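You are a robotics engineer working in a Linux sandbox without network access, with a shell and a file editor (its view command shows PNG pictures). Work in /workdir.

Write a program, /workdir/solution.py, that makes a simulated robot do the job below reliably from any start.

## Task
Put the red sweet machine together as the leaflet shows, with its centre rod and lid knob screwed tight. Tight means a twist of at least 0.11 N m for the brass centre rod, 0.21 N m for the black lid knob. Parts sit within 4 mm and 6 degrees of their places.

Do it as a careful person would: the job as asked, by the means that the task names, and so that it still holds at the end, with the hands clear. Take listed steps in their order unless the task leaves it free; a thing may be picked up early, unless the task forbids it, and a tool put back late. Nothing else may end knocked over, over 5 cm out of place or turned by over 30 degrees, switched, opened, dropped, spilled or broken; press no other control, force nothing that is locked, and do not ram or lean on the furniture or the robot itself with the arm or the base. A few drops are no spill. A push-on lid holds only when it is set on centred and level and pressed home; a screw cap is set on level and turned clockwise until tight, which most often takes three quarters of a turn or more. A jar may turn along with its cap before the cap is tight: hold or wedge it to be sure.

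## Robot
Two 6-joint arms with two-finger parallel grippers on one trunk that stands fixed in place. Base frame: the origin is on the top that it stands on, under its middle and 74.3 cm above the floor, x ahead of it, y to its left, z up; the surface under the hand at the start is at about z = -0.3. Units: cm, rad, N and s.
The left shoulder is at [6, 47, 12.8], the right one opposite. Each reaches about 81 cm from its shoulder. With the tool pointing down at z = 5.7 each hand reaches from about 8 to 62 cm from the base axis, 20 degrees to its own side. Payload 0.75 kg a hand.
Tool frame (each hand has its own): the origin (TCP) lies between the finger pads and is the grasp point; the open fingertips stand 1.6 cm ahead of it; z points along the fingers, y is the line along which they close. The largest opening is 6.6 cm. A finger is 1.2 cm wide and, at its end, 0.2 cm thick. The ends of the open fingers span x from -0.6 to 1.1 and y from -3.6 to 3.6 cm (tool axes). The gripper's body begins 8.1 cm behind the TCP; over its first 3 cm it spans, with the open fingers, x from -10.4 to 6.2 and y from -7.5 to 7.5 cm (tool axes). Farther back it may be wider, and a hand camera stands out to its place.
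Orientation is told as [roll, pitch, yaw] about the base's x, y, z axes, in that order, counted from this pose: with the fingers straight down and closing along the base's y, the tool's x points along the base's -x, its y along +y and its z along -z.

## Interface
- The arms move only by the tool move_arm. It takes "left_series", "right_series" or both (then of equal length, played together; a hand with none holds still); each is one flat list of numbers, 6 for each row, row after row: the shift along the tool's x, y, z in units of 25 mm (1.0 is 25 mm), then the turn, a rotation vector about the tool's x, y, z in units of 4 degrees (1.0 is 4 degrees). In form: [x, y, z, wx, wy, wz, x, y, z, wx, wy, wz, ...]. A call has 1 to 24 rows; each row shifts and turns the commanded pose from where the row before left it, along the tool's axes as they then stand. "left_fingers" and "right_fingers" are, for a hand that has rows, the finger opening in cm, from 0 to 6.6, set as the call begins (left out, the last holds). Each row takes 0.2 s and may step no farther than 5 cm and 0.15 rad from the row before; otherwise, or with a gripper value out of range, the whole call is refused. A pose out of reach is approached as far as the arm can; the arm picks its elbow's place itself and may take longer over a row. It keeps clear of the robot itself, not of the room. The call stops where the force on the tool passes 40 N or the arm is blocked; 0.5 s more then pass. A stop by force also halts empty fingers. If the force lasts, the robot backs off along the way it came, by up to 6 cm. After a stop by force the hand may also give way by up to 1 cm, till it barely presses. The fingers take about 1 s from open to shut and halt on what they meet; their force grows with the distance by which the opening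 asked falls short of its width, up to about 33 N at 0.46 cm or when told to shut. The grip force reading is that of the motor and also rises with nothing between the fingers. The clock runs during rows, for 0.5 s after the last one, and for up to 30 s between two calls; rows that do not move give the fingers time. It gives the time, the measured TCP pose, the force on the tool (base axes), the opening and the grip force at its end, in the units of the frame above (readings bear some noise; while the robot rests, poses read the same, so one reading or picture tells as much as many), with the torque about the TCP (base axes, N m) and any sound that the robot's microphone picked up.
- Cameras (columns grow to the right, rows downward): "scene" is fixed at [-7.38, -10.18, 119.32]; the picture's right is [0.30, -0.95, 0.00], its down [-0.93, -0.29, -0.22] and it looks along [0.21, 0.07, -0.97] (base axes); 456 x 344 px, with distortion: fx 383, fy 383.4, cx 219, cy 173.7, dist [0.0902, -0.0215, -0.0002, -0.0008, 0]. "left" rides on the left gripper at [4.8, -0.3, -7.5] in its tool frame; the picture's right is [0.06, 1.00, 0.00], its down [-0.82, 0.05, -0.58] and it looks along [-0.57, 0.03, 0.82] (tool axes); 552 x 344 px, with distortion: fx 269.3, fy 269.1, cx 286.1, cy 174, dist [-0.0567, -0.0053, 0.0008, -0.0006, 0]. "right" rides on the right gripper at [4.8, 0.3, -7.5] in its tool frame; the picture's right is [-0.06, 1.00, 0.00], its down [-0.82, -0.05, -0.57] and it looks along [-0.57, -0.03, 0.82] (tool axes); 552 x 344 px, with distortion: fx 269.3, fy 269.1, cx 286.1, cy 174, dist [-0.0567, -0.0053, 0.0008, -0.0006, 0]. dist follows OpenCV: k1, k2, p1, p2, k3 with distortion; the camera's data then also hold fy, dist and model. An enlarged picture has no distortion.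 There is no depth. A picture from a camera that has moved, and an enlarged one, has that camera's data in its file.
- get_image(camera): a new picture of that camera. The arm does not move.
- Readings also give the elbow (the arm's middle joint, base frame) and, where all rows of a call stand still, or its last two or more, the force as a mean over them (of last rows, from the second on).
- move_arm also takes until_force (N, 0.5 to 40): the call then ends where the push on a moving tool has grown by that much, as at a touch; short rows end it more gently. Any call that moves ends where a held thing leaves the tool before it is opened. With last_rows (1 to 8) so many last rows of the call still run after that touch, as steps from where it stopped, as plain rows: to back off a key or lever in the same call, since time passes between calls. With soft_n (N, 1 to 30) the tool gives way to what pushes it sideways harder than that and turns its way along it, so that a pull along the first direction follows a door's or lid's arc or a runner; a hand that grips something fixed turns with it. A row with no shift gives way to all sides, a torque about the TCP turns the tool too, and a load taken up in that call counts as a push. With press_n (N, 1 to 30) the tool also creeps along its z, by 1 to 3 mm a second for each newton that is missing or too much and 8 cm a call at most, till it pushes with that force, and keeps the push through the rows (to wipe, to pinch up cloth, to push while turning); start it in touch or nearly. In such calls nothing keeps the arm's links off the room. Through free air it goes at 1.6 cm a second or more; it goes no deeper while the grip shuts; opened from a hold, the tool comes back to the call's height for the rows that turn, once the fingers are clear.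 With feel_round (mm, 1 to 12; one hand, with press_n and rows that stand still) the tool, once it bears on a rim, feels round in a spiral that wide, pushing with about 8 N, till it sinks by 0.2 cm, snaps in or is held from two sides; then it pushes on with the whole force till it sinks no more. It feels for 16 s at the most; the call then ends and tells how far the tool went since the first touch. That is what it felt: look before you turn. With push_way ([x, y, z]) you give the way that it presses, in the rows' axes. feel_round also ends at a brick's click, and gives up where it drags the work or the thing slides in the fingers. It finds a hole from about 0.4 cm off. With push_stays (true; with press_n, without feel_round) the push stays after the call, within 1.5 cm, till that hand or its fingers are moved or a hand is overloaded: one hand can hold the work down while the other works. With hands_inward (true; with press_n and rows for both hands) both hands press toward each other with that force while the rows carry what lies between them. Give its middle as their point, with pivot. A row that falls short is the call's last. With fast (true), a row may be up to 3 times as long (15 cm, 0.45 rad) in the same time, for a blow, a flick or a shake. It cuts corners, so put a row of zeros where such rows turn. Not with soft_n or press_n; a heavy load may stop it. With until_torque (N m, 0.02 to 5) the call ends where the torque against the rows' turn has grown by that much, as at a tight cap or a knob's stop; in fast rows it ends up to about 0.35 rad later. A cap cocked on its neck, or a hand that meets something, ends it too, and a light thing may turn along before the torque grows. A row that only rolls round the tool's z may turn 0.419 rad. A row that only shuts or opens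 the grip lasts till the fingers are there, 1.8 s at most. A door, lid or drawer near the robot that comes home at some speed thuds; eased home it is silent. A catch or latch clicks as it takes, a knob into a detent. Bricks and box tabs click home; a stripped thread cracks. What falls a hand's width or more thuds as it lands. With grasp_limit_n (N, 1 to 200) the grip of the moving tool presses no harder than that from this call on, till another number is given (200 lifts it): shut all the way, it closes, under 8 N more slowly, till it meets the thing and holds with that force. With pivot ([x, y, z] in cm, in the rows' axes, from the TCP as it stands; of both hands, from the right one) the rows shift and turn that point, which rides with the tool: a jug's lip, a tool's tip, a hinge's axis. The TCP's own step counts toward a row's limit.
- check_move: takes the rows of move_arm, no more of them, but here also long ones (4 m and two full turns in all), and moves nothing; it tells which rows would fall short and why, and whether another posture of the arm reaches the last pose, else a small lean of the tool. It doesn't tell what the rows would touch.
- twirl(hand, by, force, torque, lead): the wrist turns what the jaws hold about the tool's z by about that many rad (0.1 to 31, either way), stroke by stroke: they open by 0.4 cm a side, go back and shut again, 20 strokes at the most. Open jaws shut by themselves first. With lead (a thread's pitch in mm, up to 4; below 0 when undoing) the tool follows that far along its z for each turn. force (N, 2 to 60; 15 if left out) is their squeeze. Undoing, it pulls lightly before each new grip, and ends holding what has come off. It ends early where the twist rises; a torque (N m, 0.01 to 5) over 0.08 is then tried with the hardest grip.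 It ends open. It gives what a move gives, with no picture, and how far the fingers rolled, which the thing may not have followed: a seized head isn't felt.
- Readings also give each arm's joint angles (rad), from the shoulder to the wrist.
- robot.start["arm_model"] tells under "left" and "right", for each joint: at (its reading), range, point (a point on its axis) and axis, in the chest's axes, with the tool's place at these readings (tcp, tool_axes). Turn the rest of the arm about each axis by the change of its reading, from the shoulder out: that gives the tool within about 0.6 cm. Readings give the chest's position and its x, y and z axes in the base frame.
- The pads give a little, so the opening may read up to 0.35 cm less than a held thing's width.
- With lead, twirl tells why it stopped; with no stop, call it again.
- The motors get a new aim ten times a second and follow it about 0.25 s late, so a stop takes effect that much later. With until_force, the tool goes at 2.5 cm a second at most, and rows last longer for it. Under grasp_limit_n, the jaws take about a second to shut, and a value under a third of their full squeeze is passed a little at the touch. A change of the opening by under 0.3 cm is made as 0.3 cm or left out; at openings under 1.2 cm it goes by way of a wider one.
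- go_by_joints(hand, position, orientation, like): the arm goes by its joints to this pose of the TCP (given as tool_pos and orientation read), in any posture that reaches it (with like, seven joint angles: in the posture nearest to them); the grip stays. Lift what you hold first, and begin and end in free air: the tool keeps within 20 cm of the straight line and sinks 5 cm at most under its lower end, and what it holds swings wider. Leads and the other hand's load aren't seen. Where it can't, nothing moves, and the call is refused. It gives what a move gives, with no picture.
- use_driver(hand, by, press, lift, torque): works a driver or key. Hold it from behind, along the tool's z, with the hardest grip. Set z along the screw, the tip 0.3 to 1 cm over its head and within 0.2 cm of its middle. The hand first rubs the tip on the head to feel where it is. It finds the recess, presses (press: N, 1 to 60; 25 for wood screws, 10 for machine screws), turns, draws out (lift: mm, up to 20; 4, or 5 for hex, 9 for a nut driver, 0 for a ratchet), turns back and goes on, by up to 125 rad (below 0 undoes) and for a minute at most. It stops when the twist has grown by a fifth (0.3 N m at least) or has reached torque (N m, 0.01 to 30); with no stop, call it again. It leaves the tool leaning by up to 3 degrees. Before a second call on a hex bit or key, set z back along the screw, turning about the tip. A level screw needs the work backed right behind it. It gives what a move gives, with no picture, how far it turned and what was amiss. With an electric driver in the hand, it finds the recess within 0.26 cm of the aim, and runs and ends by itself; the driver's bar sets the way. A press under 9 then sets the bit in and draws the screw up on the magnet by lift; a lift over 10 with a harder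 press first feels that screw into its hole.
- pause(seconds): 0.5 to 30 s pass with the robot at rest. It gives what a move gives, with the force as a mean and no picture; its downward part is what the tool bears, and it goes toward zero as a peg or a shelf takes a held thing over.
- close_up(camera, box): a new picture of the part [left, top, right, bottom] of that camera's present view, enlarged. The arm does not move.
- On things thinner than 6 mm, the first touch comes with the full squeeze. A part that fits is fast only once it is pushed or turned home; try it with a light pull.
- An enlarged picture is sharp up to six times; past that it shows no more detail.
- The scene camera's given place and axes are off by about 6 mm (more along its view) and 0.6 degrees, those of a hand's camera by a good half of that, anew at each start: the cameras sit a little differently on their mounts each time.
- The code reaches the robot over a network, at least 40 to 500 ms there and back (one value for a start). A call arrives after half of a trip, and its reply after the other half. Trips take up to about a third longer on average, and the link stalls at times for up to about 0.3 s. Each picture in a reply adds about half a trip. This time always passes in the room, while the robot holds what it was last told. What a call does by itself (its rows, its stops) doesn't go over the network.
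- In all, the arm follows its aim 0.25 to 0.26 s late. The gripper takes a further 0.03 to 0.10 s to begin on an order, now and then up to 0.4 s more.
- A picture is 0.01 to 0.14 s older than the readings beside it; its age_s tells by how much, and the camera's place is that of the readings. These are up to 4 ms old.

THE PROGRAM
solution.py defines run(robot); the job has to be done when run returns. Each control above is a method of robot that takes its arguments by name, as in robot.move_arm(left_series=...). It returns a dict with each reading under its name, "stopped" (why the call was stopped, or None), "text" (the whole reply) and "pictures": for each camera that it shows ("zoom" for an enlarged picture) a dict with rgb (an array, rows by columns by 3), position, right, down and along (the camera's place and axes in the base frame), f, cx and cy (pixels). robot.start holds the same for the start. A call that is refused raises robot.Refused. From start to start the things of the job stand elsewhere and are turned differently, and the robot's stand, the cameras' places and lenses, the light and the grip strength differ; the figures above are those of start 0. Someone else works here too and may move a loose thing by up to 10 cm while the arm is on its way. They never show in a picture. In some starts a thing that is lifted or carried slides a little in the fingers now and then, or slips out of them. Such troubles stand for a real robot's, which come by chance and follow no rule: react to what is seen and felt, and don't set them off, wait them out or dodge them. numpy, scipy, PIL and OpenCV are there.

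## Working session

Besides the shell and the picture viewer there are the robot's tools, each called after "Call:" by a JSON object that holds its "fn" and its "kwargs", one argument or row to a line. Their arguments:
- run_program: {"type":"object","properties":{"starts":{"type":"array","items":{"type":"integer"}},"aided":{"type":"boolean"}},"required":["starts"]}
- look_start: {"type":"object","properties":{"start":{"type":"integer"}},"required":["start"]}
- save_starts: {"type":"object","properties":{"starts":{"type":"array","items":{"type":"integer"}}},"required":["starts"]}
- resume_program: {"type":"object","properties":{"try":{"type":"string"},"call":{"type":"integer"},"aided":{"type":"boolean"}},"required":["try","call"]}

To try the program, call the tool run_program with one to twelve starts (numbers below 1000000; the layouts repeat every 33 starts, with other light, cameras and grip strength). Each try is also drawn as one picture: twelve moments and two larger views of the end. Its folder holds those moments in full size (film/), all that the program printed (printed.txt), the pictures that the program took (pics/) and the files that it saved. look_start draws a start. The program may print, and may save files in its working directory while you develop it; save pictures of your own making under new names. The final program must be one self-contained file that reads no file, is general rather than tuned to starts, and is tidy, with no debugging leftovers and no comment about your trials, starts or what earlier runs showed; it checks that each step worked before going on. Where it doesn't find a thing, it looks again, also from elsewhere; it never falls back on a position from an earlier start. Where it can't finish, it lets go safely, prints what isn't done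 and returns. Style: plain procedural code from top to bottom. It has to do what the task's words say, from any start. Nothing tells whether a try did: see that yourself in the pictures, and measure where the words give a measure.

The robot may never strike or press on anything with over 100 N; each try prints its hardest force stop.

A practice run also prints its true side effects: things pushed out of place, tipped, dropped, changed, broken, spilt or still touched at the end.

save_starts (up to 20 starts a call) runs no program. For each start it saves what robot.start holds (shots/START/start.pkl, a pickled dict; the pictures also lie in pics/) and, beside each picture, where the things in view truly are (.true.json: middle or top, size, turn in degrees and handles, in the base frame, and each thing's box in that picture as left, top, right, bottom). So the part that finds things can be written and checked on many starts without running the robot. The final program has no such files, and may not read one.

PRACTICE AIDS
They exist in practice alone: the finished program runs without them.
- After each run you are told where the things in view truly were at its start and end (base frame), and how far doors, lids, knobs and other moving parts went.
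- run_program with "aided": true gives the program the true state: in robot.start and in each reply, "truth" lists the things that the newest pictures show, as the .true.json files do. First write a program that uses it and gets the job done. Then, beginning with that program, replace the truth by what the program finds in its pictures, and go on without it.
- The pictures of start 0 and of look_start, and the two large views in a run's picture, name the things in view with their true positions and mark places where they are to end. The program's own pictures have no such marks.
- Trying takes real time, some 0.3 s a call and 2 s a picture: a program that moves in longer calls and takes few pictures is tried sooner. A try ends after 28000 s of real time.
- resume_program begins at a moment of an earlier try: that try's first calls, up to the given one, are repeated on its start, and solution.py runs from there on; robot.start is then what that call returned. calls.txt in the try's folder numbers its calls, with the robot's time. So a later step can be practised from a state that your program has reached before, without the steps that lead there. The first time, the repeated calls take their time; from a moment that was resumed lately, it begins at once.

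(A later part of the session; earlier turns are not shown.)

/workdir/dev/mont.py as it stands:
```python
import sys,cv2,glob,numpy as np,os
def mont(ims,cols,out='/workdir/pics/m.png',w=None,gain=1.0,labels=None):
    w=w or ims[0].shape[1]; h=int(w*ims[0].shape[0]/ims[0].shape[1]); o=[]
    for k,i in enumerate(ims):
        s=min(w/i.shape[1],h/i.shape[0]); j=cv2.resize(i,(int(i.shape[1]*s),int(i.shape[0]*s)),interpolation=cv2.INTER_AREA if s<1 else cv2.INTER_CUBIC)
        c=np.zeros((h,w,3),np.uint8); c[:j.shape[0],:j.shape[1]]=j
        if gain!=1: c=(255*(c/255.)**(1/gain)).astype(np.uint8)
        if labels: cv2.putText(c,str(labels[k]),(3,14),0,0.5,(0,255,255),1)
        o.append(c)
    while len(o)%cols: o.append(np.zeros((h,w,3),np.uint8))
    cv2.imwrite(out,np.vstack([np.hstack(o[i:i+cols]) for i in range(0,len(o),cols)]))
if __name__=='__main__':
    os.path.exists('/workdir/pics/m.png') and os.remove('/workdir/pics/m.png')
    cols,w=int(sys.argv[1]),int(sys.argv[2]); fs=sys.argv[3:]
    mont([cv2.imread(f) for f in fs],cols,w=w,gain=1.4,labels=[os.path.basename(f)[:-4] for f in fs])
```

Call:
{"fn": "run_program", "kwargs": {
  "starts": [178,179,181,182,184,185,187,188,189,190,191,192],
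  "aided": false
}}

```text
start 178: the program ran to its end; ended at 2712 s after 1244 calls; force stops 0; side effects: none; picture: runs/048_start178/film.png
truly, at the start (base frame, cm): red sweet machine body middle [15.7, 7.8, 6.0], turned -87.0 degrees; grooved corner post middle [15.8, -8.4, 6.1], turned -77.0 degrees; grooved corner post middle [22.4, -6.9, 6.1], turned -77.0 degrees; grooved corner post middle [17.3, -15.2, 6.1], turned -77.0 degrees; grooved corner post middle [23.9, -13.7, 6.1], turned -77.0 degrees; yellow-edged window pane middle [21.7, 36.0, 5.2], turned -87.0 degrees; yellow-edged window pane middle [26.7, 36.2, 5.2], turned -87.0 degrees; yellow-edged window pane middle [32.1, 36.5, 5.2], turned -87.0 degrees; yellow-edged window pane middle [37.1, 36.8, 5.2], turned -87.0 degrees; coin plate middle [30.8, 1.9, 0.6], turned -34.0 degrees; white dispensing wheel middle [20.4, 22.5, 0.3], turned -97.0 degrees; blue stirrer middle [32.4, 24.7, -0.2], turned -80.0 degrees; square red lid middle [29.4, -34.6, 0.5], turned -69.0 degrees; brass centre rod middle [39.9, -2.3, 5.1], turned -99.0 degrees; black lid knob middle [39.9, 10.0, 0.0], turned 26.0 degrees; holed post rack middle [16.1, -11.9, 0.1], turned -77.0 degrees
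truly, at the end (base frame, cm): red sweet machine body middle [15.7, 7.8, 6.0], turned -87.0 degrees; grooved corner post middle [12.0, 12.9, 14.2], turned -178.0 degrees; grooved corner post middle [22.4, 13.3, 14.2], turned 92.0 degrees; grooved corner post middle [12.4, 2.5, 14.2], turned -177.0 degrees; yellow-edged window pane middle [17.2, 13.1, 15.1], turned -177.0 degrees; yellow-edged window pane middle [12.3, 7.7, 15.1], turned 93.0 degrees; yellow-edged window pane middle [17.6, 2.7, 15.1], turned -177.0 degrees; yellow-edged window pane middle [22.6, 8.1, 15.1], turned 93.0 degrees; coin plate middle [9.0, 7.5, 6.8], turned -87.0 degrees; white dispensing wheel middle [17.4, 7.8, 9.0], turned 154.0 degrees; blue stirrer middle [17.4, 7.8, 10.9], turned 93.0 degrees; square red lid middle [17.4, 7.8, 21.2], turned -178.0 degrees; brass centre rod middle [17.4, 7.9, 17.6], turned -103.0 degrees; black lid knob middle [17.4, 7.9, 23.5], turned 63.0 degrees; slotted pane rack middle [29.4, 36.4, 0.4], turned -87.0 degrees
The rod held a twist of 0.20 N m.
The stirrer stands 0 degrees from square.
The knob held a twist of 0.33 N m.
The sweet machine is assembled.

start 179: the program ran to its end; ended at 3002 s after 1443 calls; force stops 0; side effects: none; picture: runs/048_start179/film.png
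truly, at the start (base frame, cm): red sweet machine body middle [32.0, 4.9, 6.8], turned -88.0 degrees; grooved corner post middle [30.1, -9.7, 6.9], turned -91.0 degrees; grooved corner post middle [36.8, -9.8, 6.9], turned -91.0 degrees; grooved corner post middle [29.9, -16.7, 6.9], turned -91.0 degrees; grooved corner post middle [36.6, -16.8, 6.9], turned -91.0 degrees; yellow-edged window pane middle [18.9, 33.1, 6.0], turned -88.0 degrees; yellow-edged window pane middle [23.9, 33.3, 6.0], turned -88.0 degrees; yellow-edged window pane middle [29.3, 33.5, 6.0], turned -88.0 degrees; yellow-edged window pane middle [34.3, 33.7, 6.0], turned -88.0 degrees; coin plate middle [45.3, -25.1, 1.4], turned -169.0 degrees; white dispensing wheel middle [32.8, 20.1, 1.1], turned -98.0 degrees; blue stirrer middle [43.2, 21.3, 0.6], turned -155.0 degrees; square red lid middle [23.8, -35.6, 1.3], turned 76.0 degrees; brass centre rod middle [45.9, -2.5, 5.9], turned -107.0 degrees; black lid knob middle [8.3, 12.2, 0.8], turned 81.0 degrees; holed post rack middle [29.5, -13.2, 0.9], turned -91.0 degrees
truly, at the end (base frame, cm): red sweet machine body middle [32.0, 4.8, 6.8], turned -89.0 degrees; grooved corner post middle [28.6, -0.5, 15.0], turned -89.0 degrees; grooved corner post middle [39.0, -0.2, 15.0], turned -88.0 degrees; grooved corner post middle [28.4, 10.0, 15.0], turned -89.0 degrees; yellow-edged window pane middle [28.5, 4.8, 15.9], turned 91.0 degrees; yellow-edged window pane middle [38.9, 5.0, 15.9], turned 91.0 degrees; yellow-edged window pane middle [33.8, -0.4, 15.9], turned 2.0 degrees; coin plate middle [25.4, 4.7, 7.6], turned -89.0 degrees; square red lid middle [33.7, 4.8, 22.0], turned -89.0 degrees; brass centre rod middle [33.7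, 4.9, 18.4], turned -141.0 degrees; black lid knob middle [33.7, 4.9, 24.3], turned 24.0 degrees; slotted pane rack middle [26.6, 33.4, 1.2], turned -88.0 degrees
Trying again: the stirrer isn't where it was
The rod held a twist of 0.21 N m.
The stirrer stands 0 degrees from square.
Trying again: the pane 4 isn't held as planned
The knob held a twist of 0.28 N m.
The sweet machine is assembled.

start 181: the program ran to its end; ended at 2421 s after 1331 calls; force stops 0; side effects: none; picture: runs/048_start181/film.png
truly, at the start (base frame, cm): red sweet machine body middle [31.1, 9.4, 6.7], turned -79.0 degrees; grooved corner post middle [26.7, -9.4, 6.9], turned -67.0 degrees; grooved corner post middle [32.9, -6.8, 6.9], turned -67.0 degrees; grooved corner post middle [29.4, -15.8, 6.9], turned -67.0 degrees; grooved corner post middle [35.6, -13.2, 6.9], turned -67.0 degrees; yellow-edged window pane middle [8.5, 25.7, 5.9], turned -66.0 degrees; yellow-edged window pane middle [13.1, 27.7, 5.9], turned -66.0 degrees; yellow-edged window pane middle [18.0, 30.0, 5.9], turned -66.0 degrees; yellow-edged window pane middle [22.5, 32.0, 5.9], turned -66.0 degrees; coin plate middle [54.4, -14.7, 1.3], turned -140.0 degrees; white dispensing wheel middle [35.5, 29.1, 1.1], turned -97.0 degrees; square red lid middle [32.4, -32.0, 1.3], turned -140.0 degrees; brass centre rod middle [44.6, -4.5, 5.9], turned -69.0 degrees; black lid knob middle [47.9, 4.6, 0.8], turned 25.0 degrees; holed post rack middle [27.6, -12.8, 0.9], turned -67.0 degrees; slotted pane rack middle [15.5, 28.8, 1.2], turned -66.0 degrees
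truly, at the end (base frame, cm): red sweet machine body middle [31.1, 9.4, 6.7], turned -79.0 degrees; grooved corner post middle [38.9, 5.5, 15.0], turned -79.0 degrees; grooved corner post middle [36.9, 15.8, 15.0], turned -169.0 degrees; grooved corner post middle [26.7, 13.8, 15.0], turned -79.0 degrees; grooved corner post middle [28.6, 3.6, 15.0], turned -80.0 degrees; yellow-edged window pane middle [33.8, 4.5, 15.8], turned -169.0 degrees; yellow-edged window pane middle [27.6, 8.7, 15.8], turned -79.0 degrees; yellow-edged window pane middle [37.8, 10.7, 15.8], turned 101.0 degrees; coin plate middle [24.5, 8.1, 7.6], turned -79.0 degrees; white dispensing wheel middle [32.8, 9.6, 9.8], turned 161.0 degrees; square red lid middle [32.7, 9.7, 22.0], turned -170.0 degrees; black lid knob middle [32.8, 9.7, 24.3], turned -28.0 degrees; slotted pane rack middle [15.4, 28.8, 1.2], turned -66.0 degrees
Trying again: the wheel isn't where it was
The rod held a twist of 0.18 N m.
The stirrer stands 0 degrees from square.
The knob held a twist of 0.35 N m.
The sweet machine is assembled.

start 182: the program ran to its end; ended at 3027 s after 1409 calls; force stops 0; side effects: none; picture: runs/048_start182/film.png
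truly, at the start (base frame, cm): red sweet machine body middle [27.1, 2.6, 6.2], turned -92.0 degrees; grooved corner post middle [27.9, -17.8, 6.4], turned -74.0 degrees; grooved corner post middle [34.4, -16.0, 6.4], turned -74.0 degrees; grooved corner post middle [29.8, -24.5, 6.4], turned -74.0 degrees; grooved corner post middle [36.2, -22.7, 6.4], turned -74.0 degrees; yellow-edged window pane middle [33.9, 34.5, 5.4], turned -114.0 degrees; yellow-edged window pane middle [38.5, 32.5, 5.4], turned -114.0 degrees; yellow-edged window pane middle [43.4, 30.2, 5.4], turned -114.0 degrees; yellow-edged window pane middle [48.0, 28.2, 5.4], turned -114.0 degrees; coin plate middle [41.7, -23.1, 0.8], turned -98.0 degrees; white dispensing wheel middle [25.2, 17.1, 0.6], turned -104.0 degrees; blue stirrer middle [39.8, 16.8, 0.1], turned 94.0 degrees; square red lid middle [33.5, -42.2, 0.8], turned 134.0 degrees; brass centre rod middle [43.7, -10.5, 5.4], turned -95.0 degrees; black lid knob middle [42.4, -2.4, 0.3], turned 88.0 degrees; holed post rack middle [28.4, -21.3, 0.4], turned -74.0 degrees
truly, at the end (base frame, cm): red sweet machine body middle [27.1, 2.6, 6.2], turned -92.0 degrees; grooved corner post middle [34.3, 7.5, 14.5], turned -92.0 degrees; grooved corner post middle [23.9, 8.0, 14.5], turned -93.0 degrees; grooved corner post middle [23.4, -2.5, 14.5], turned 88.0 degrees; grooved corner post middle [33.8, -2.9, 14.5], turned -92.0 degrees; yellow-edged window pane middle [28.6, -2.7, 15.3], turned 178.0 degrees; yellow-edged window pane middle [34.1, 2.3, 15.3], turned 88.0 degrees; coin plate middle [20.4, 2.9, 7.1], turned -92.0 degrees; white dispensing wheel middle [28.8, 2.5, 9.3], turned 149.0 degrees; blue stirrer middle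 [28.8, 2.4, 11.2], turned 178.0 degrees; square red lid middle [28.8, 2.4, 21.5], turned 177.0 degrees; black lid knob middle [28.8, 2.5, 23.8], turned 26.0 degrees; slotted pane rack middle [40.9, 31.4, 0.7], turned -114.0 degrees
Trying again: the coin plate isn't held as planned
The rod held a twist of 0.17 N m.
The stirrer stands 0 degrees from square.
Trying again: the post 2 isn't where it was
The knob held a twist of 0.33 N m.
The sweet machine is assembled.

start 184: the program ran to its end; ended at 2584 s after 1343 calls; force stops 0; side effects: none; picture: runs/048_start184/film.png
truly, at the start (base frame, cm): red sweet machine body middle [22.1, 12.3, 6.6], turned 89.0 degrees; grooved corner post middle [25.7, -15.1, 6.7], turned -100.0 degrees; grooved corner post middle [32.3, -16.3, 6.7], turned -100.0 degrees; grooved corner post middle [24.5, -22.0, 6.7], turned -100.0 degrees; grooved corner post middle [31.1, -23.2, 6.7], turned -100.0 degrees; yellow-edged window pane middle [23.9, 36.8, 5.8], turned -99.0 degrees; yellow-edged window pane middle [28.8, 36.0, 5.8], turned -99.0 degrees; yellow-edged window pane middle [34.2, 35.1, 5.8], turned -99.0 degrees; yellow-edged window pane middle [39.1, 34.2, 5.8], turned -99.0 degrees; coin plate middle [40.9, -24.5, 1.2], turned -50.0 degrees; white dispensing wheel middle [-1.2, 20.2, 0.9], turned 172.0 degrees; blue stirrer middle [40.0, 13.2, 0.4], turned -116.0 degrees; square red lid middle [32.4, -41.1, 1.1], turned -101.0 degrees; brass centre rod middle [32.1, -5.3, 5.7], turned -79.0 degrees; black lid knob middle [23.3, -0.8, 0.6], turned 114.0 degrees; holed post rack middle [24.6, -18.5, 0.7], turned -100.0 degrees
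truly, at the end (base frame, cm): red sweet machine body middle [22.1, 12.3, 6.6], turned 89.0 degrees; grooved corner post middle [15.3, 17.6, 14.8], turned -92.0 degrees; grooved corner post middle [15.0, 7.2, 14.8], turned -91.0 degrees; grooved corner post middle [25.7, 17.4, 14.8], turned -1.0 degrees; grooved corner post middle [25.5, 7.0, 14.8], turned -92.0 degrees; yellow-edged window pane middle [15.1, 12.5, 15.7], turned -92.0 degrees; yellow-edged window pane middle [20.5, 17.5, 15.7], turned 179.0 degrees; yellow-edged window pane middle [20.2, 7.2, 15.7], turned -1.0 degrees; yellow-edged window pane middle [25.6, 12.2, 15.7], turned 88.0 degrees; coin plate middle [28.8, 12.1, 7.4], turned 89.0 degrees; white dispensing wheel middle [20.4, 12.4, 9.6], turned -152.0 degrees; blue stirrer middle [20.4, 12.3, 11.5], turned -92.0 degrees; square red lid middle [20.4, 12.3, 21.8], turned -92.0 degrees; brass centre rod middle [20.4, 12.3, 18.3], turned 124.0 degrees; black lid knob middle [20.4, 12.3, 24.1], turned 136.0 degrees; slotted pane rack middle [31.5, 35.5, 1.0], turned -99.0 degrees
Trying again: the wheel isn't held as planned
The rod held a twist of 0.18 N m.
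The stirrer stands 0 degrees from square.
Trying again: the pane 2 doesn't go into its seat
The knob held a twist of 0.30 N m.
The sweet machine is assembled.

start 185: the program ran to its end; ended at 2744 s after 1335 calls; force stops 0; side effects: none; picture: runs/048_start185/film.png
truly, at the start (base frame, cm): red sweet machine body middle [26.0, 1.6, 6.6], turned -90.0 degrees; grooved corner post middle [41.2, -16.7, 6.7], turned -108.0 degrees; grooved corner post middle [47.6, -18.7, 6.7], turned -108.0 degrees; grooved corner post middle [39.1, -23.4, 6.7], turned -108.0 degrees; grooved corner post middle [45.4, -25.4, 6.7], turned -108.0 degrees; yellow-edged window pane middle [23.3, 31.0, 5.8], turned -87.0 degrees; yellow-edged window pane middle [28.3, 31.2, 5.8], turned -87.0 degrees; yellow-edged window pane middle [33.7, 31.5, 5.8], turned -87.0 degrees; yellow-edged window pane middle [38.7, 31.8, 5.8], turned -87.0 degrees; coin plate middle [2.7, -17.5, 1.2], turned -2.0 degrees; white dispensing wheel middle [10.7, 18.8, 0.9], turned -15.0 degrees; blue stirrer middle [28.6, 18.2, 0.4], turned -79.0 degrees; square red lid middle [36.8, -39.8, 1.1], turned -167.0 degrees; brass centre rod middle [39.6, -4.9, 5.7], turned -86.0 degrees; black lid knob middle [48.1, 1.7, 0.6], turned -119.0 degrees; holed post rack middle [39.6, -19.9, 0.7], turned -108.0 degrees
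truly, at the end (base frame, cm): red sweet machine body middle [26.0, 1.6, 6.6], turned -90.0 degrees; grooved corner post middle [22.5, -3.6, 14.8], turned 89.0 degrees; grooved corner post middle [32.9, 6.9, 14.8], turned -90.0 degrees; grooved corner post middle [22.5, 6.8, 14.8], turned -90.0 degrees; grooved corner post middle [32.9, -3.6, 14.8], turned 180.0 degrees; yellow-edged window pane middle [22.5, 1.7, 15.7], turned 90.0 degrees; yellow-edged window pane middle [27.7, -3.6, 15.7], turned 180.0 degrees; yellow-edged window pane middle [32.9, 1.6, 15.7], turned 90.0 degrees; yellow-edged window pane middle [27.7, 6.8, 15.7], turned 180.0 degrees; coin plate middle [19.3, 1.6, 7.4], turned -90.0 degrees; white dispensing wheel middle [27.7, 1.7, 9.6], turned 150.0 degrees; blue stirrer middle [27.7, 1.6, 11.5], turned 180.0 degrees; square red lid middle [27.6, 1.5, 21.8], turned -180.0 degrees; brass centre rod middle [27.7, 1.6, 18.3], turned -50.0 degrees; black lid knob middle [27.7, 1.6, 24.1], turned 176.0 degrees; slotted pane rack middle [31.0, 31.4, 1.0], turned -87.0 degrees
The rod held a twist of 0.18 N m.
The stirrer stands 0 degrees from square.
The knob held a twist of 0.30 N m.
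The sweet machine is assembled.

start 187: the program ran to its end; ended at 2697 s after 1300 calls; force stops 0; side effects: none; picture: runs/048_start187/film.png
truly, at the start (base frame, cm): red sweet machine body middle [18.3, 0.1, 5.9], turned 37.0 degrees; grooved corner post middle [27.8, -18.5, 6.0], turned -88.0 degrees; grooved corner post middle [34.4, -18.2, 6.0], turned -88.0 degrees; grooved corner post middle [28.0, -25.5, 6.0], turned -88.0 degrees; grooved corner post middle [34.7, -25.2, 6.0], turned -88.0 degrees; yellow-edged window pane middle [27.9, 33.4, 5.1], turned -103.0 degrees; yellow-edged window pane middle [32.8, 32.3, 5.1], turned -103.0 degrees; yellow-edged window pane middle [38.0, 31.1, 5.1], turned -103.0 degrees; yellow-edged window pane middle [42.9, 30.0, 5.1], turned -103.0 degrees; coin plate middle [39.0, 7.4, 0.5], turned 172.0 degrees; white dispensing wheel middle [37.0, 13.4, 0.2], turned -96.0 degrees; square red lid middle [31.6, -39.2, 0.4], turned 85.0 degrees; brass centre rod middle [35.4, -12.1, 5.0], turned -104.0 degrees; black lid knob middle [41.1, -5.8, -0.1], turned 64.0 degrees; holed post rack middle [27.4, -22.0, 0.0], turned -88.0 degrees; slotted pane rack middle [35.4, 31.7, 0.3], turned -103.0 degrees
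truly, at the end (base frame, cm): red sweet machine body middle [18.3, 0.1, 5.9], turned 37.0 degrees; grooved corner post middle [16.3, -5.9, 14.1], turned -143.0 degrees; grooved corner post middle [9.9, 2.4, 14.1], turned -143.0 degrees; yellow-edged window pane middle [21.3, 4.7, 15.0], turned 128.0 degrees; yellow-edged window pane middle [14.0, 5.6, 15.0], turned -143.0 degrees; yellow-edged window pane middle [13.1, -1.6, 15.0], turned 128.0 degrees; yellow-edged window pane middle [20.4, -2.8, 15.0], turned 38.0 degrees; coin plate middle [22.4, -5.2, 6.7], turned 37.0 degrees; white dispensing wheel middle [17.3, 1.4, 8.9], turned -82.0 degrees; blue stirrer middle [17.3, 1.4, 10.8], turned -142.0 degrees; square red lid middle [17.2, 1.3, 21.1], turned 37.0 degrees; brass centre rod middle [17.2, 1.5, 17.5], turned -4.0 degrees; black lid knob middle [17.2, 1.5, 23.4], turned 23.0 degrees; slotted pane rack middle [35.4, 31.7, 0.3], turned -103.0 degrees
The rod held a twist of 0.18 N m.
The stirrer stands 1 degrees from square.
The knob held a twist of 0.32 N m.
The sweet machine is assembled.

start 188: the program ran to its end; ended at 2911 s after 1376 calls; force stops 0; side effects: none; picture: runs/048_start188/film.png
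truly, at the start (base frame, cm): red sweet machine body middle [26.1, 2.4, 5.9], turned -96.0 degrees; grooved corner post middle [28.9, -19.9, 6.0], turned -79.0 degrees; grooved corner post middle [35.5, -18.7, 6.0], turned -79.0 degrees; grooved corner post middle [30.2, -26.8, 6.0], turned -79.0 degrees; grooved corner post middle [36.8, -25.6, 6.0], turned -79.0 degrees; yellow-edged window pane middle [26.6, 32.6, 5.1], turned -86.0 degrees; yellow-edged window pane middle [31.6, 32.9, 5.1], turned -86.0 degrees; yellow-edged window pane middle [37.0, 33.3, 5.1], turned -86.0 degrees; yellow-edged window pane middle [42.0, 33.6, 5.1], turned -86.0 degrees; coin plate middle [47.6, -19.1, 0.5], turned 117.0 degrees; white dispensing wheel middle [24.7, 17.2, 0.2], turned -98.0 degrees; blue stirrer middle [41.1, 20.1, -0.3], turned -100.0 degrees; square red lid middle [40.8, -43.7, 0.4], turned 91.0 degrees; brass centre rod middle [39.7, -5.8, 5.0], turned -55.0 degrees; black lid knob middle [21.0, -11.3, -0.1], turned 36.0 degrees; holed post rack middle [29.0, -23.5, 0.0], turned -79.0 degrees
truly, at the end (base frame, cm): red sweet machine body middle [26.1, 2.4, 5.9], turned -96.0 degrees; grooved corner post middle [23.2, 7.9, 14.1], turned -96.0 degrees; grooved corner post middle [22.1, -2.5, 14.1], turned 175.0 degrees; grooved corner post middle [32.5, -3.5, 14.1], turned 174.0 degrees; yellow-edged window pane middle [27.2, -2.9, 15.0], turned 174.0 degrees; yellow-edged window pane middle [22.6, 2.7, 15.0], turned 84.0 degrees; coin plate middle [19.5, 3.0, 6.8], turned -96.0 degrees; white dispensing wheel middle [27.9, 2.2, 8.9], turned 144.0 degrees; square red lid middle [27.8, 2.1, 21.1], turned 84.0 degrees; black lid knob middle [27.8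, 2.2, 23.4], turned 45.0 degrees; slotted pane rack middle [34.3, 33.1, 0.3], turned -86.0 degrees; holed post rack middle [28.9, -23.5, 0.0], turned -79.0 degrees
Trying again: the stirrer isn't held as planned
The rod held a twist of 0.18 N m.
The stirrer stands 0 degrees from square.
Trying again: the post 1 doesn't go into its seat
The knob held a twist of 0.29 N m.
The sweet machine is assembled.

start 189: the program ran to its end; ended at 2456 s after 1314 calls; force stops 0; side effects: none; picture: runs/048_start189/film.png
truly, at the start (base frame, cm): red sweet machine body middle [20.7, -2.9, 6.8], turned 84.0 degrees; grooved corner post middle [32.0, -15.5, 7.0], turned -88.0 degrees; grooved corner post middle [38.7, -15.3, 7.0], turned -88.0 degrees; grooved corner post middle [32.2, -22.5, 7.0], turned -88.0 degrees; grooved corner post middle [38.9, -22.3, 7.0], turned -88.0 degrees; yellow-edged window pane middle [14.9, 29.2, 6.0], turned -92.0 degrees; yellow-edged window pane middle [19.9, 29.1, 6.0], turned -92.0 degrees; yellow-edged window pane middle [25.3, 28.9, 6.0], turned -92.0 degrees; yellow-edged window pane middle [30.3, 28.7, 6.0], turned -92.0 degrees; coin plate middle [22.1, -35.2, 1.4], turned -130.0 degrees; white dispensing wheel middle [32.9, 14.2, 1.2], turned -101.0 degrees; blue stirrer middle [43.9, -1.4, 0.7], turned 17.0 degrees; square red lid middle [42.2, -36.2, 1.4], turned -43.0 degrees; brass centre rod middle [45.9, -8.6, 6.0], turned -109.0 degrees; black lid knob middle [41.9, 21.6, 0.9], turned 92.0 degrees; slotted pane rack middle [22.6, 29.0, 1.3], turned -92.0 degrees
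truly, at the end (base frame, cm): red sweet machine body middle [20.7, -2.8, 6.8], turned 84.0 degrees; grooved corner post middle [23.7, -8.4, 15.1], turned -96.0 degrees; grooved corner post middle [14.4, 3.0, 15.1], turned -96.0 degrees; grooved corner post middle [13.4, -7.3, 15.1], turned -95.0 degrees; yellow-edged window pane middle [13.8, -2.1, 15.9], turned 84.0 degrees; yellow-edged window pane middle [18.6, -7.8, 15.9], turned -6.0 degrees; yellow-edged window pane middle [24.2, -3.3, 15.9], turned 84.0 degrees; yellow-edged window pane middle [19.6, 2.5, 15.9], turned 174.0 degrees; white dispensing wheel middle [19.0, -2.6, 9.9], turned -34.0 degrees; blue stirrer middle [19.1, -2.7, 11.8], turned -5.0 degrees; square red lid middle [19.1, -2.6, 22.1], turned -6.0 degrees; brass centre rod middle [19.1, -2.7, 18.5], turned 24.0 degrees; black lid knob middle [19.1, -2.7, 24.4], turned -124.0 degrees; slotted pane rack middle [22.6, 29.0, 1.3], turned -92.0 degrees
Trying again: the coin plate isn't held as planned
The rod held a twist of 0.20 N m.
The stirrer stands 1 degrees from square.
The knob held a twist of 0.35 N m.
The sweet machine is assembled.

start 190: the program ran to its end; ended at 2455 s after 1269 calls; force stops 0; side effects: none; picture: runs/048_start190/film.png
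truly, at the start (base frame, cm): red sweet machine body middle [24.8, 1.3, 6.5], turned 5.0 degrees; grooved corner post middle [31.1, -12.8, 6.6], turned -88.0 degrees; grooved corner post middle [37.8, -12.5, 6.6], turned -88.0 degrees; grooved corner post middle [31.4, -19.8, 6.6], turned -88.0 degrees; grooved corner post middle [38.1, -19.5, 6.6], turned -88.0 degrees; yellow-edged window pane middle [20.7, 32.5, 5.7], turned -71.0 degrees; yellow-edged window pane middle [25.4, 34.1, 5.7], turned -71.0 degrees; yellow-edged window pane middle [30.5, 35.8, 5.7], turned -71.0 degrees; yellow-edged window pane middle [35.2, 37.4, 5.7], turned -71.0 degrees; coin plate middle [51.8, -25.7, 1.1], turned 6.0 degrees; white dispensing wheel middle [29.8, 17.7, 0.8], turned -103.0 degrees; blue stirrer middle [42.6, 11.4, 0.3], turned 163.0 degrees; square red lid middle [26.3, -40.9, 1.0], turned -71.0 degrees; brass centre rod middle [40.5, 0.0, 5.6], turned -93.0 degrees; black lid knob middle [9.5, 16.1, 0.5], turned 106.0 degrees; holed post rack middle [30.8, -16.3, 0.6], turned -88.0 degrees
truly, at the end (base frame, cm): red sweet machine body middle [24.8, 1.3, 6.5], turned 5.0 degrees; grooved corner post middle [19.9, -2.6, 14.7], turned -174.0 degrees; grooved corner post middle [29.3, 8.6, 14.7], turned -85.0 degrees; grooved corner post middle [19.0, 7.7, 14.7], turned -85.0 degrees; grooved corner post middle [30.3, -1.7, 14.7], turned -174.0 degrees; yellow-edged window pane middle [19.5, 2.6, 15.6], turned 95.0 degrees; yellow-edged window pane middle [24.2, 8.2, 15.6], turned -175.0 degrees; yellow-edged window pane middle [25.1, -2.2, 15.6], turned 5.0 degrees; yellow-edged window pane middle [29.7, 3.5, 15.6], turned 95.0 degrees; white dispensing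 wheel middle [24.7, 3.0, 9.5], turned -116.0 degrees; blue stirrer middle [24.7, 2.9, 11.4], turned 95.0 degrees; square red lid middle [24.6, 2.9, 21.7], turned -85.0 degrees; brass centre rod middle [24.6, 3.0, 18.2], turned 158.0 degrees; black lid knob middle [24.6, 3.0, 24.0], turned 86.0 degrees; slotted pane rack middle [27.9, 35.0, 0.9], turned -71.0 degrees
The rod held a twist of 0.22 N m.
The stirrer stands 0 degrees from square.
The knob held a twist of 0.28 N m.
The sweet machine is assembled.

start 191: the program ran to its end; ended at 2882 s after 1374 calls; force stops 0; side effects: none; picture: runs/048_start191/film.png
truly, at the start (base frame, cm): red sweet machine body middle [26.7, 4.8, 5.9], turned -94.0 degrees; grooved corner post middle [13.6, -12.9, 6.0], turned -95.0 degrees; grooved corner post middle [20.2, -13.5, 6.0], turned -95.0 degrees; grooved corner post middle [12.9, -19.9, 6.0], turned -95.0 degrees; grooved corner post middle [19.6, -20.5, 6.0], turned -95.0 degrees; yellow-edged window pane middle [20.4, 35.4, 5.1], turned -106.0 degrees; yellow-edged window pane middle [25.2, 34.0, 5.1], turned -106.0 degrees; yellow-edged window pane middle [30.4, 32.5, 5.1], turned -106.0 degrees; yellow-edged window pane middle [35.2, 31.1, 5.1], turned -106.0 degrees; coin plate middle [42.1, -1.6, 0.5], turned 146.0 degrees; white dispensing wheel middle [18.6, 19.2, 0.2], turned -98.0 degrees; blue stirrer middle [4.7, 14.3, -0.3], turned -49.0 degrees; square red lid middle [33.6, -23.7, 0.4], turned 159.0 degrees; brass centre rod middle [28.5, -10.0, 5.0], turned -72.0 degrees; black lid knob middle [-2.3, -25.2, -0.1], turned -13.0 degrees; holed post rack middle [12.7, -16.4, 0.0], turned -95.0 degrees
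truly, at the end (base frame, cm): red sweet machine body middle [26.7, 4.9, 5.9], turned -94.0 degrees; grooved corner post middle [23.7, 10.3, 14.1], turned -95.0 degrees; grooved corner post middle [22.8, -0.1, 14.1], turned 175.0 degrees; grooved corner post middle [33.2, -0.9, 14.1], turned -94.0 degrees; yellow-edged window pane middle [23.3, 5.1, 15.0], turned 85.0 degrees; yellow-edged window pane middle [28.8, 9.9, 15.0], turned 176.0 degrees; yellow-edged window pane middle [33.6, 4.3, 15.0], turned 86.0 degrees; yellow-edged window pane middle [27.9, -0.4, 15.0], turned -4.0 degrees; coin plate middle [20.1, 5.3, 6.8], turned -94.0 degrees; white dispensing wheel middle [28.4, 4.7, 8.9], turned 147.0 degrees; square red lid middle [28.3, 4.6, 21.1], turned -5.0 degrees; brass centre rod middle [28.4, 4.7, 17.6], turned -73.0 degrees; black lid knob middle [28.4, 4.7, 23.4], turned 42.0 degrees; slotted pane rack middle [27.7, 33.3, 0.3], turned -106.0 degrees
Trying again: the wheel isn't where it was
Trying again: the stirrer isn't held as planned
The rod held a twist of 0.20 N m.
The stirrer stands 3 degrees from square.
The knob held a twist of 0.31 N m.
The sweet machine is assembled.

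start 192: the program ran to its end; ended at 2543 s after 1384 calls; force stops 0; side effects: none; picture: runs/048_start192/film.png
truly, at the start (base frame, cm): red sweet machine body middle [32.0, 0.4, 6.2], turned -90.0 degrees; grooved corner post middle [24.7, -17.8, 6.4], turned -77.0 degrees; grooved corner post middle [31.2, -16.3, 6.4], turned -77.0 degrees; grooved corner post middle [26.3, -24.7, 6.4], turned -77.0 degrees; grooved corner post middle [32.8, -23.1, 6.4], turned -77.0 degrees; yellow-edged window pane middle [27.8, 31.2, 5.4], turned -91.0 degrees; yellow-edged window pane middle [32.8, 31.1, 5.4], turned -91.0 degrees; yellow-edged window pane middle [38.2, 31.0, 5.4], turned -91.0 degrees; yellow-edged window pane middle [43.2, 30.9, 5.4], turned -91.0 degrees; coin plate middle [48.8, -39.9, 0.8], turned 78.0 degrees; white dispensing wheel middle [34.3, 17.8, 0.6], turned -98.0 degrees; blue stirrer middle [10.6, 9.4, 0.1], turned -103.0 degrees; square red lid middle [25.6, -46.1, 0.8], turned 38.0 degrees; brass centre rod middle [48.3, -5.3, 5.4], turned -113.0 degrees; black lid knob middle [40.8, -26.1, 0.3], turned 85.0 degrees; holed post rack middle [25.0, -21.4, 0.4], turned -77.0 degrees
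truly, at the end (base frame, cm): red sweet machine body middle [32.0, 0.4, 6.2], turned -90.0 degrees; grooved corner post middle [38.9, -4.9, 14.5], turned 180.0 degrees; grooved corner post middle [39.0, 5.5, 14.5], turned -90.0 degrees; grooved corner post middle [28.6, 5.6, 14.5], turned -91.0 degrees; grooved corner post middle [28.5, -4.8, 14.5], turned 90.0 degrees; yellow-edged window pane middle [28.5, 0.5, 15.3], turned 89.0 degrees; yellow-edged window pane middle [33.7, -4.8, 15.3], turned -1.0 degrees; yellow-edged window pane middle [39.0, 0.3, 15.3], turned -91.0 degrees; yellow-edged window pane middle [33.8, 5.5, 15.3], turned 179.0 degrees; coin plate middle [25.3, 0.4, 7.1], turned -90.0 degrees; white dispensing wheel middle [33.7, 0.4, 9.3], turned 152.0 degrees; square red lid middle [33.8, 0.3, 21.5], turned -91.0 degrees; brass centre rod middle [33.7, 0.4, 17.9], turned -77.0 degrees; black lid knob middle [33.7, 0.4, 23.8], turned 15.0 degrees; slotted pane rack middle [35.5, 31.0, 0.7], turned -91.0 degrees
The rod held a twist of 0.19 N m.
The stirrer stands 1 degrees from square.
The right arm goes on by relative steps: it found no way there; nothing moved
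Trying again: something is in the way of the left hand
The knob held a twist of 0.35 N m.
The sweet machine is assembled.
```

```bash
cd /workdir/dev
python3 - <<'EOF'
import glob,cv2,os
from mont import mont
ims=[];lab=[]
for r in sorted(glob.glob('../runs/048_start*')):
    fs=sorted(glob.glob(r+'/pics/*_zoom.png'),key=lambda f:int(os.path.basename(f).split('_')[0]))
    for k in (-20,-19):
        ims.append(cv2.imread(fs[k])); lab.append(r[-3:]+' '+os.path.basename(fs[k])[:-9])
ims[0]=cv2.resize(ims[0],(552,400))
mont(ims,6,w=300,gain=1.4,labels=lab)
EOF
```

```text
(no output)
```

View /workdir/pics/m.png

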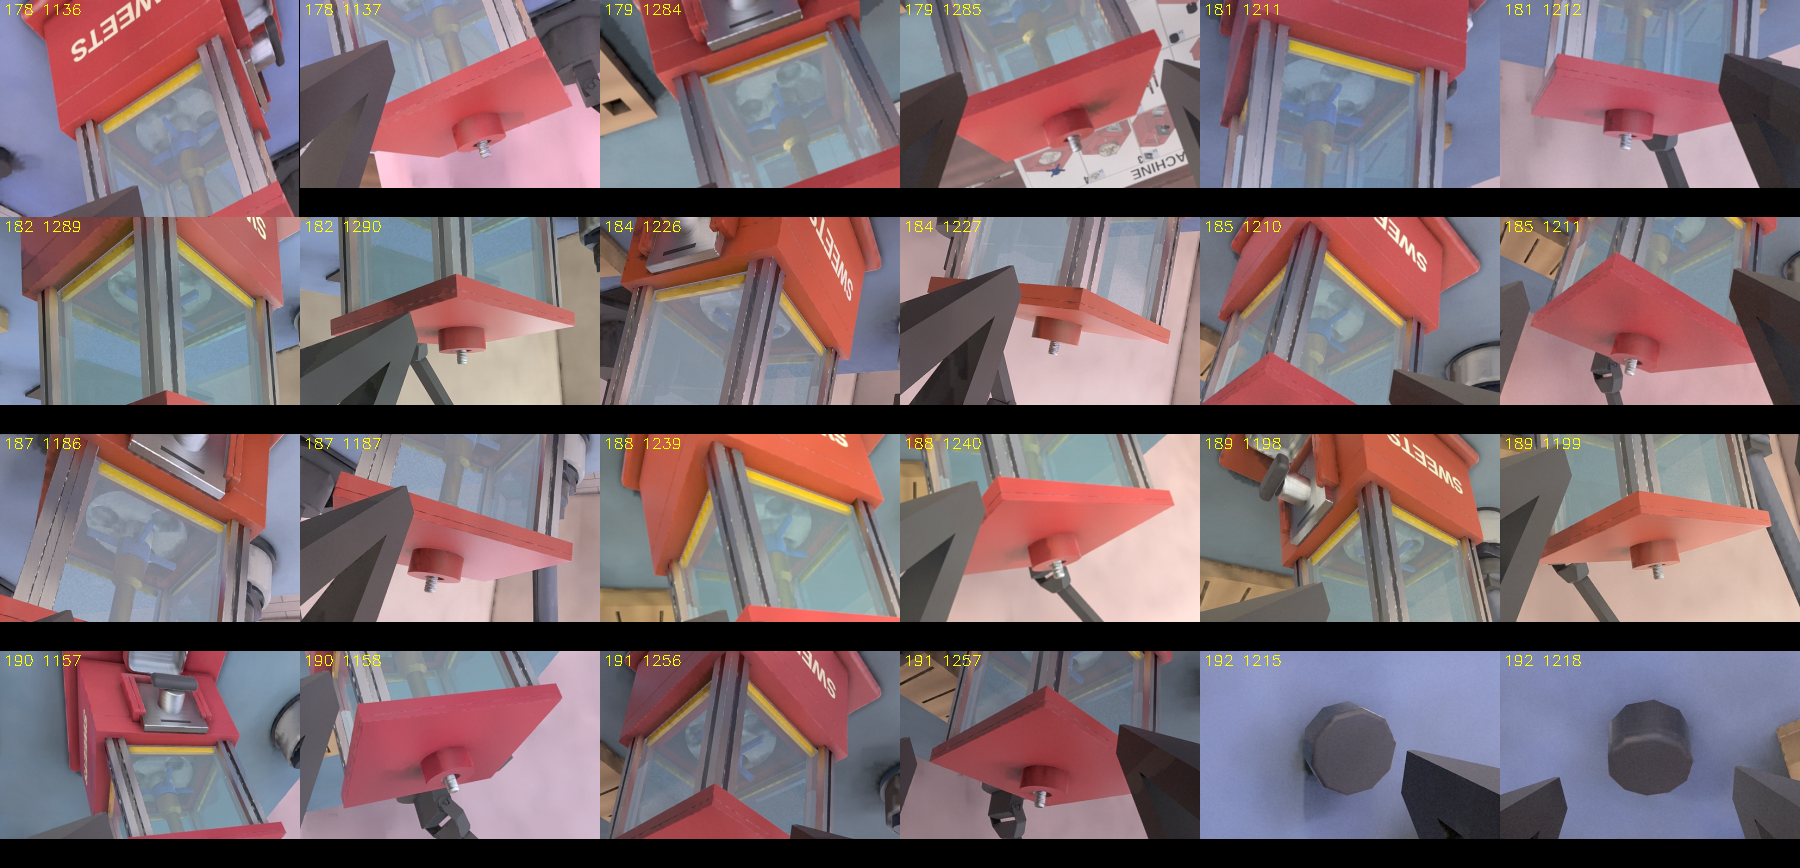

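View /workdir/runs/048_start192/film.png

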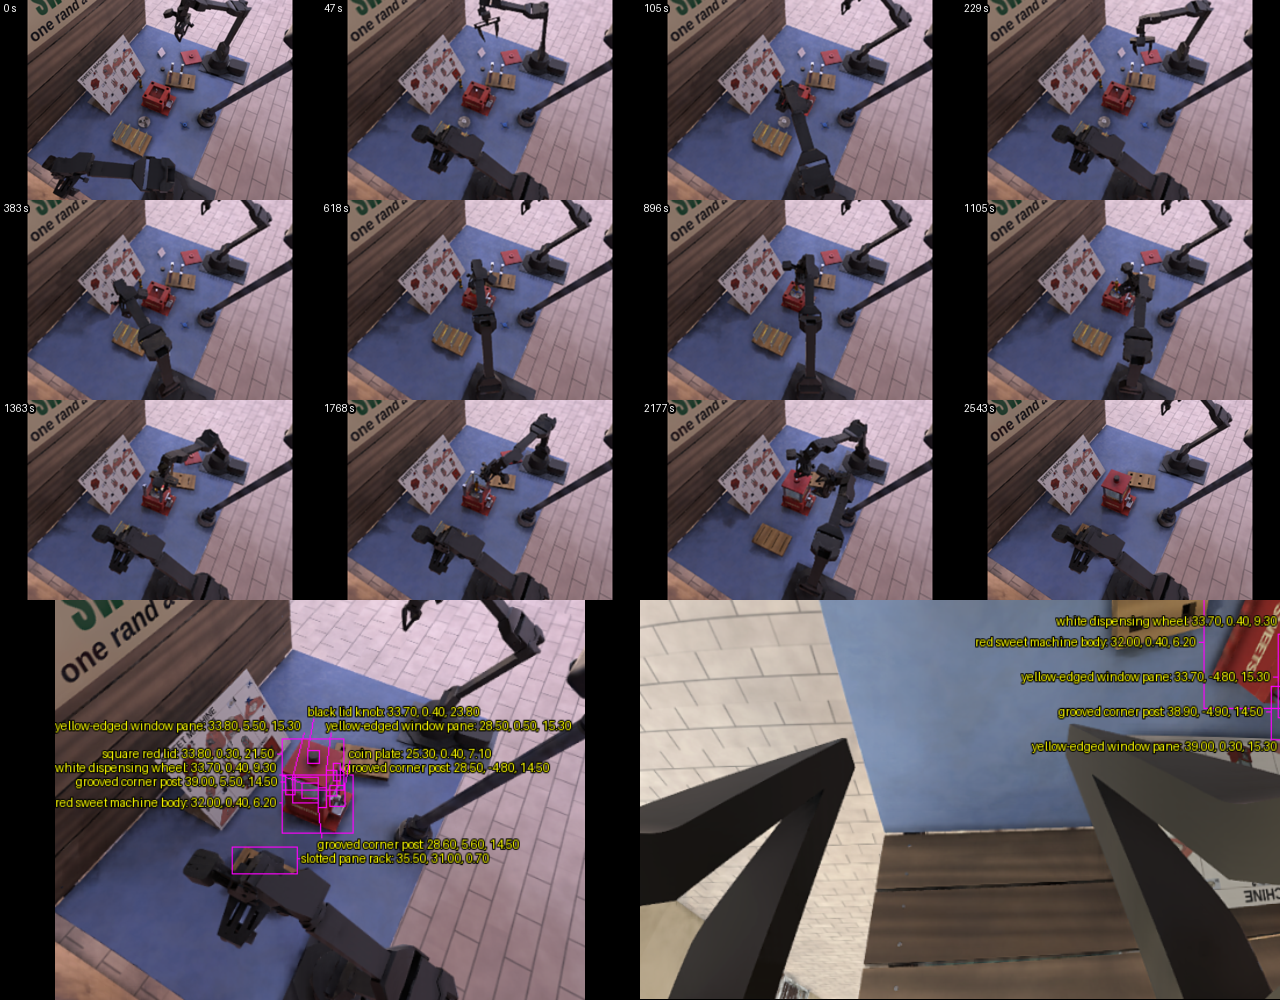

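```bash
cd /workdir; cmp solution.py dev/clean_0340.py && cmp solution.py runs/048_start192/solution.py && echo "solution.py is the version that was tried"; awk 'NR>1120 && $4=="close_up"{printf "%s ", $1}' runs/048_start192/calls.txt; echo; wc -l < runs/048_start192/calls.txt
```

```text
solution.py is the version that was tried
1144 1145 1147 1148 1150 1153 1162 1163 1166 1167 1170 1171 1198 1199 1201 1202 1206 1209 1249 1252 1378 1379 1381 1382 
1383
```

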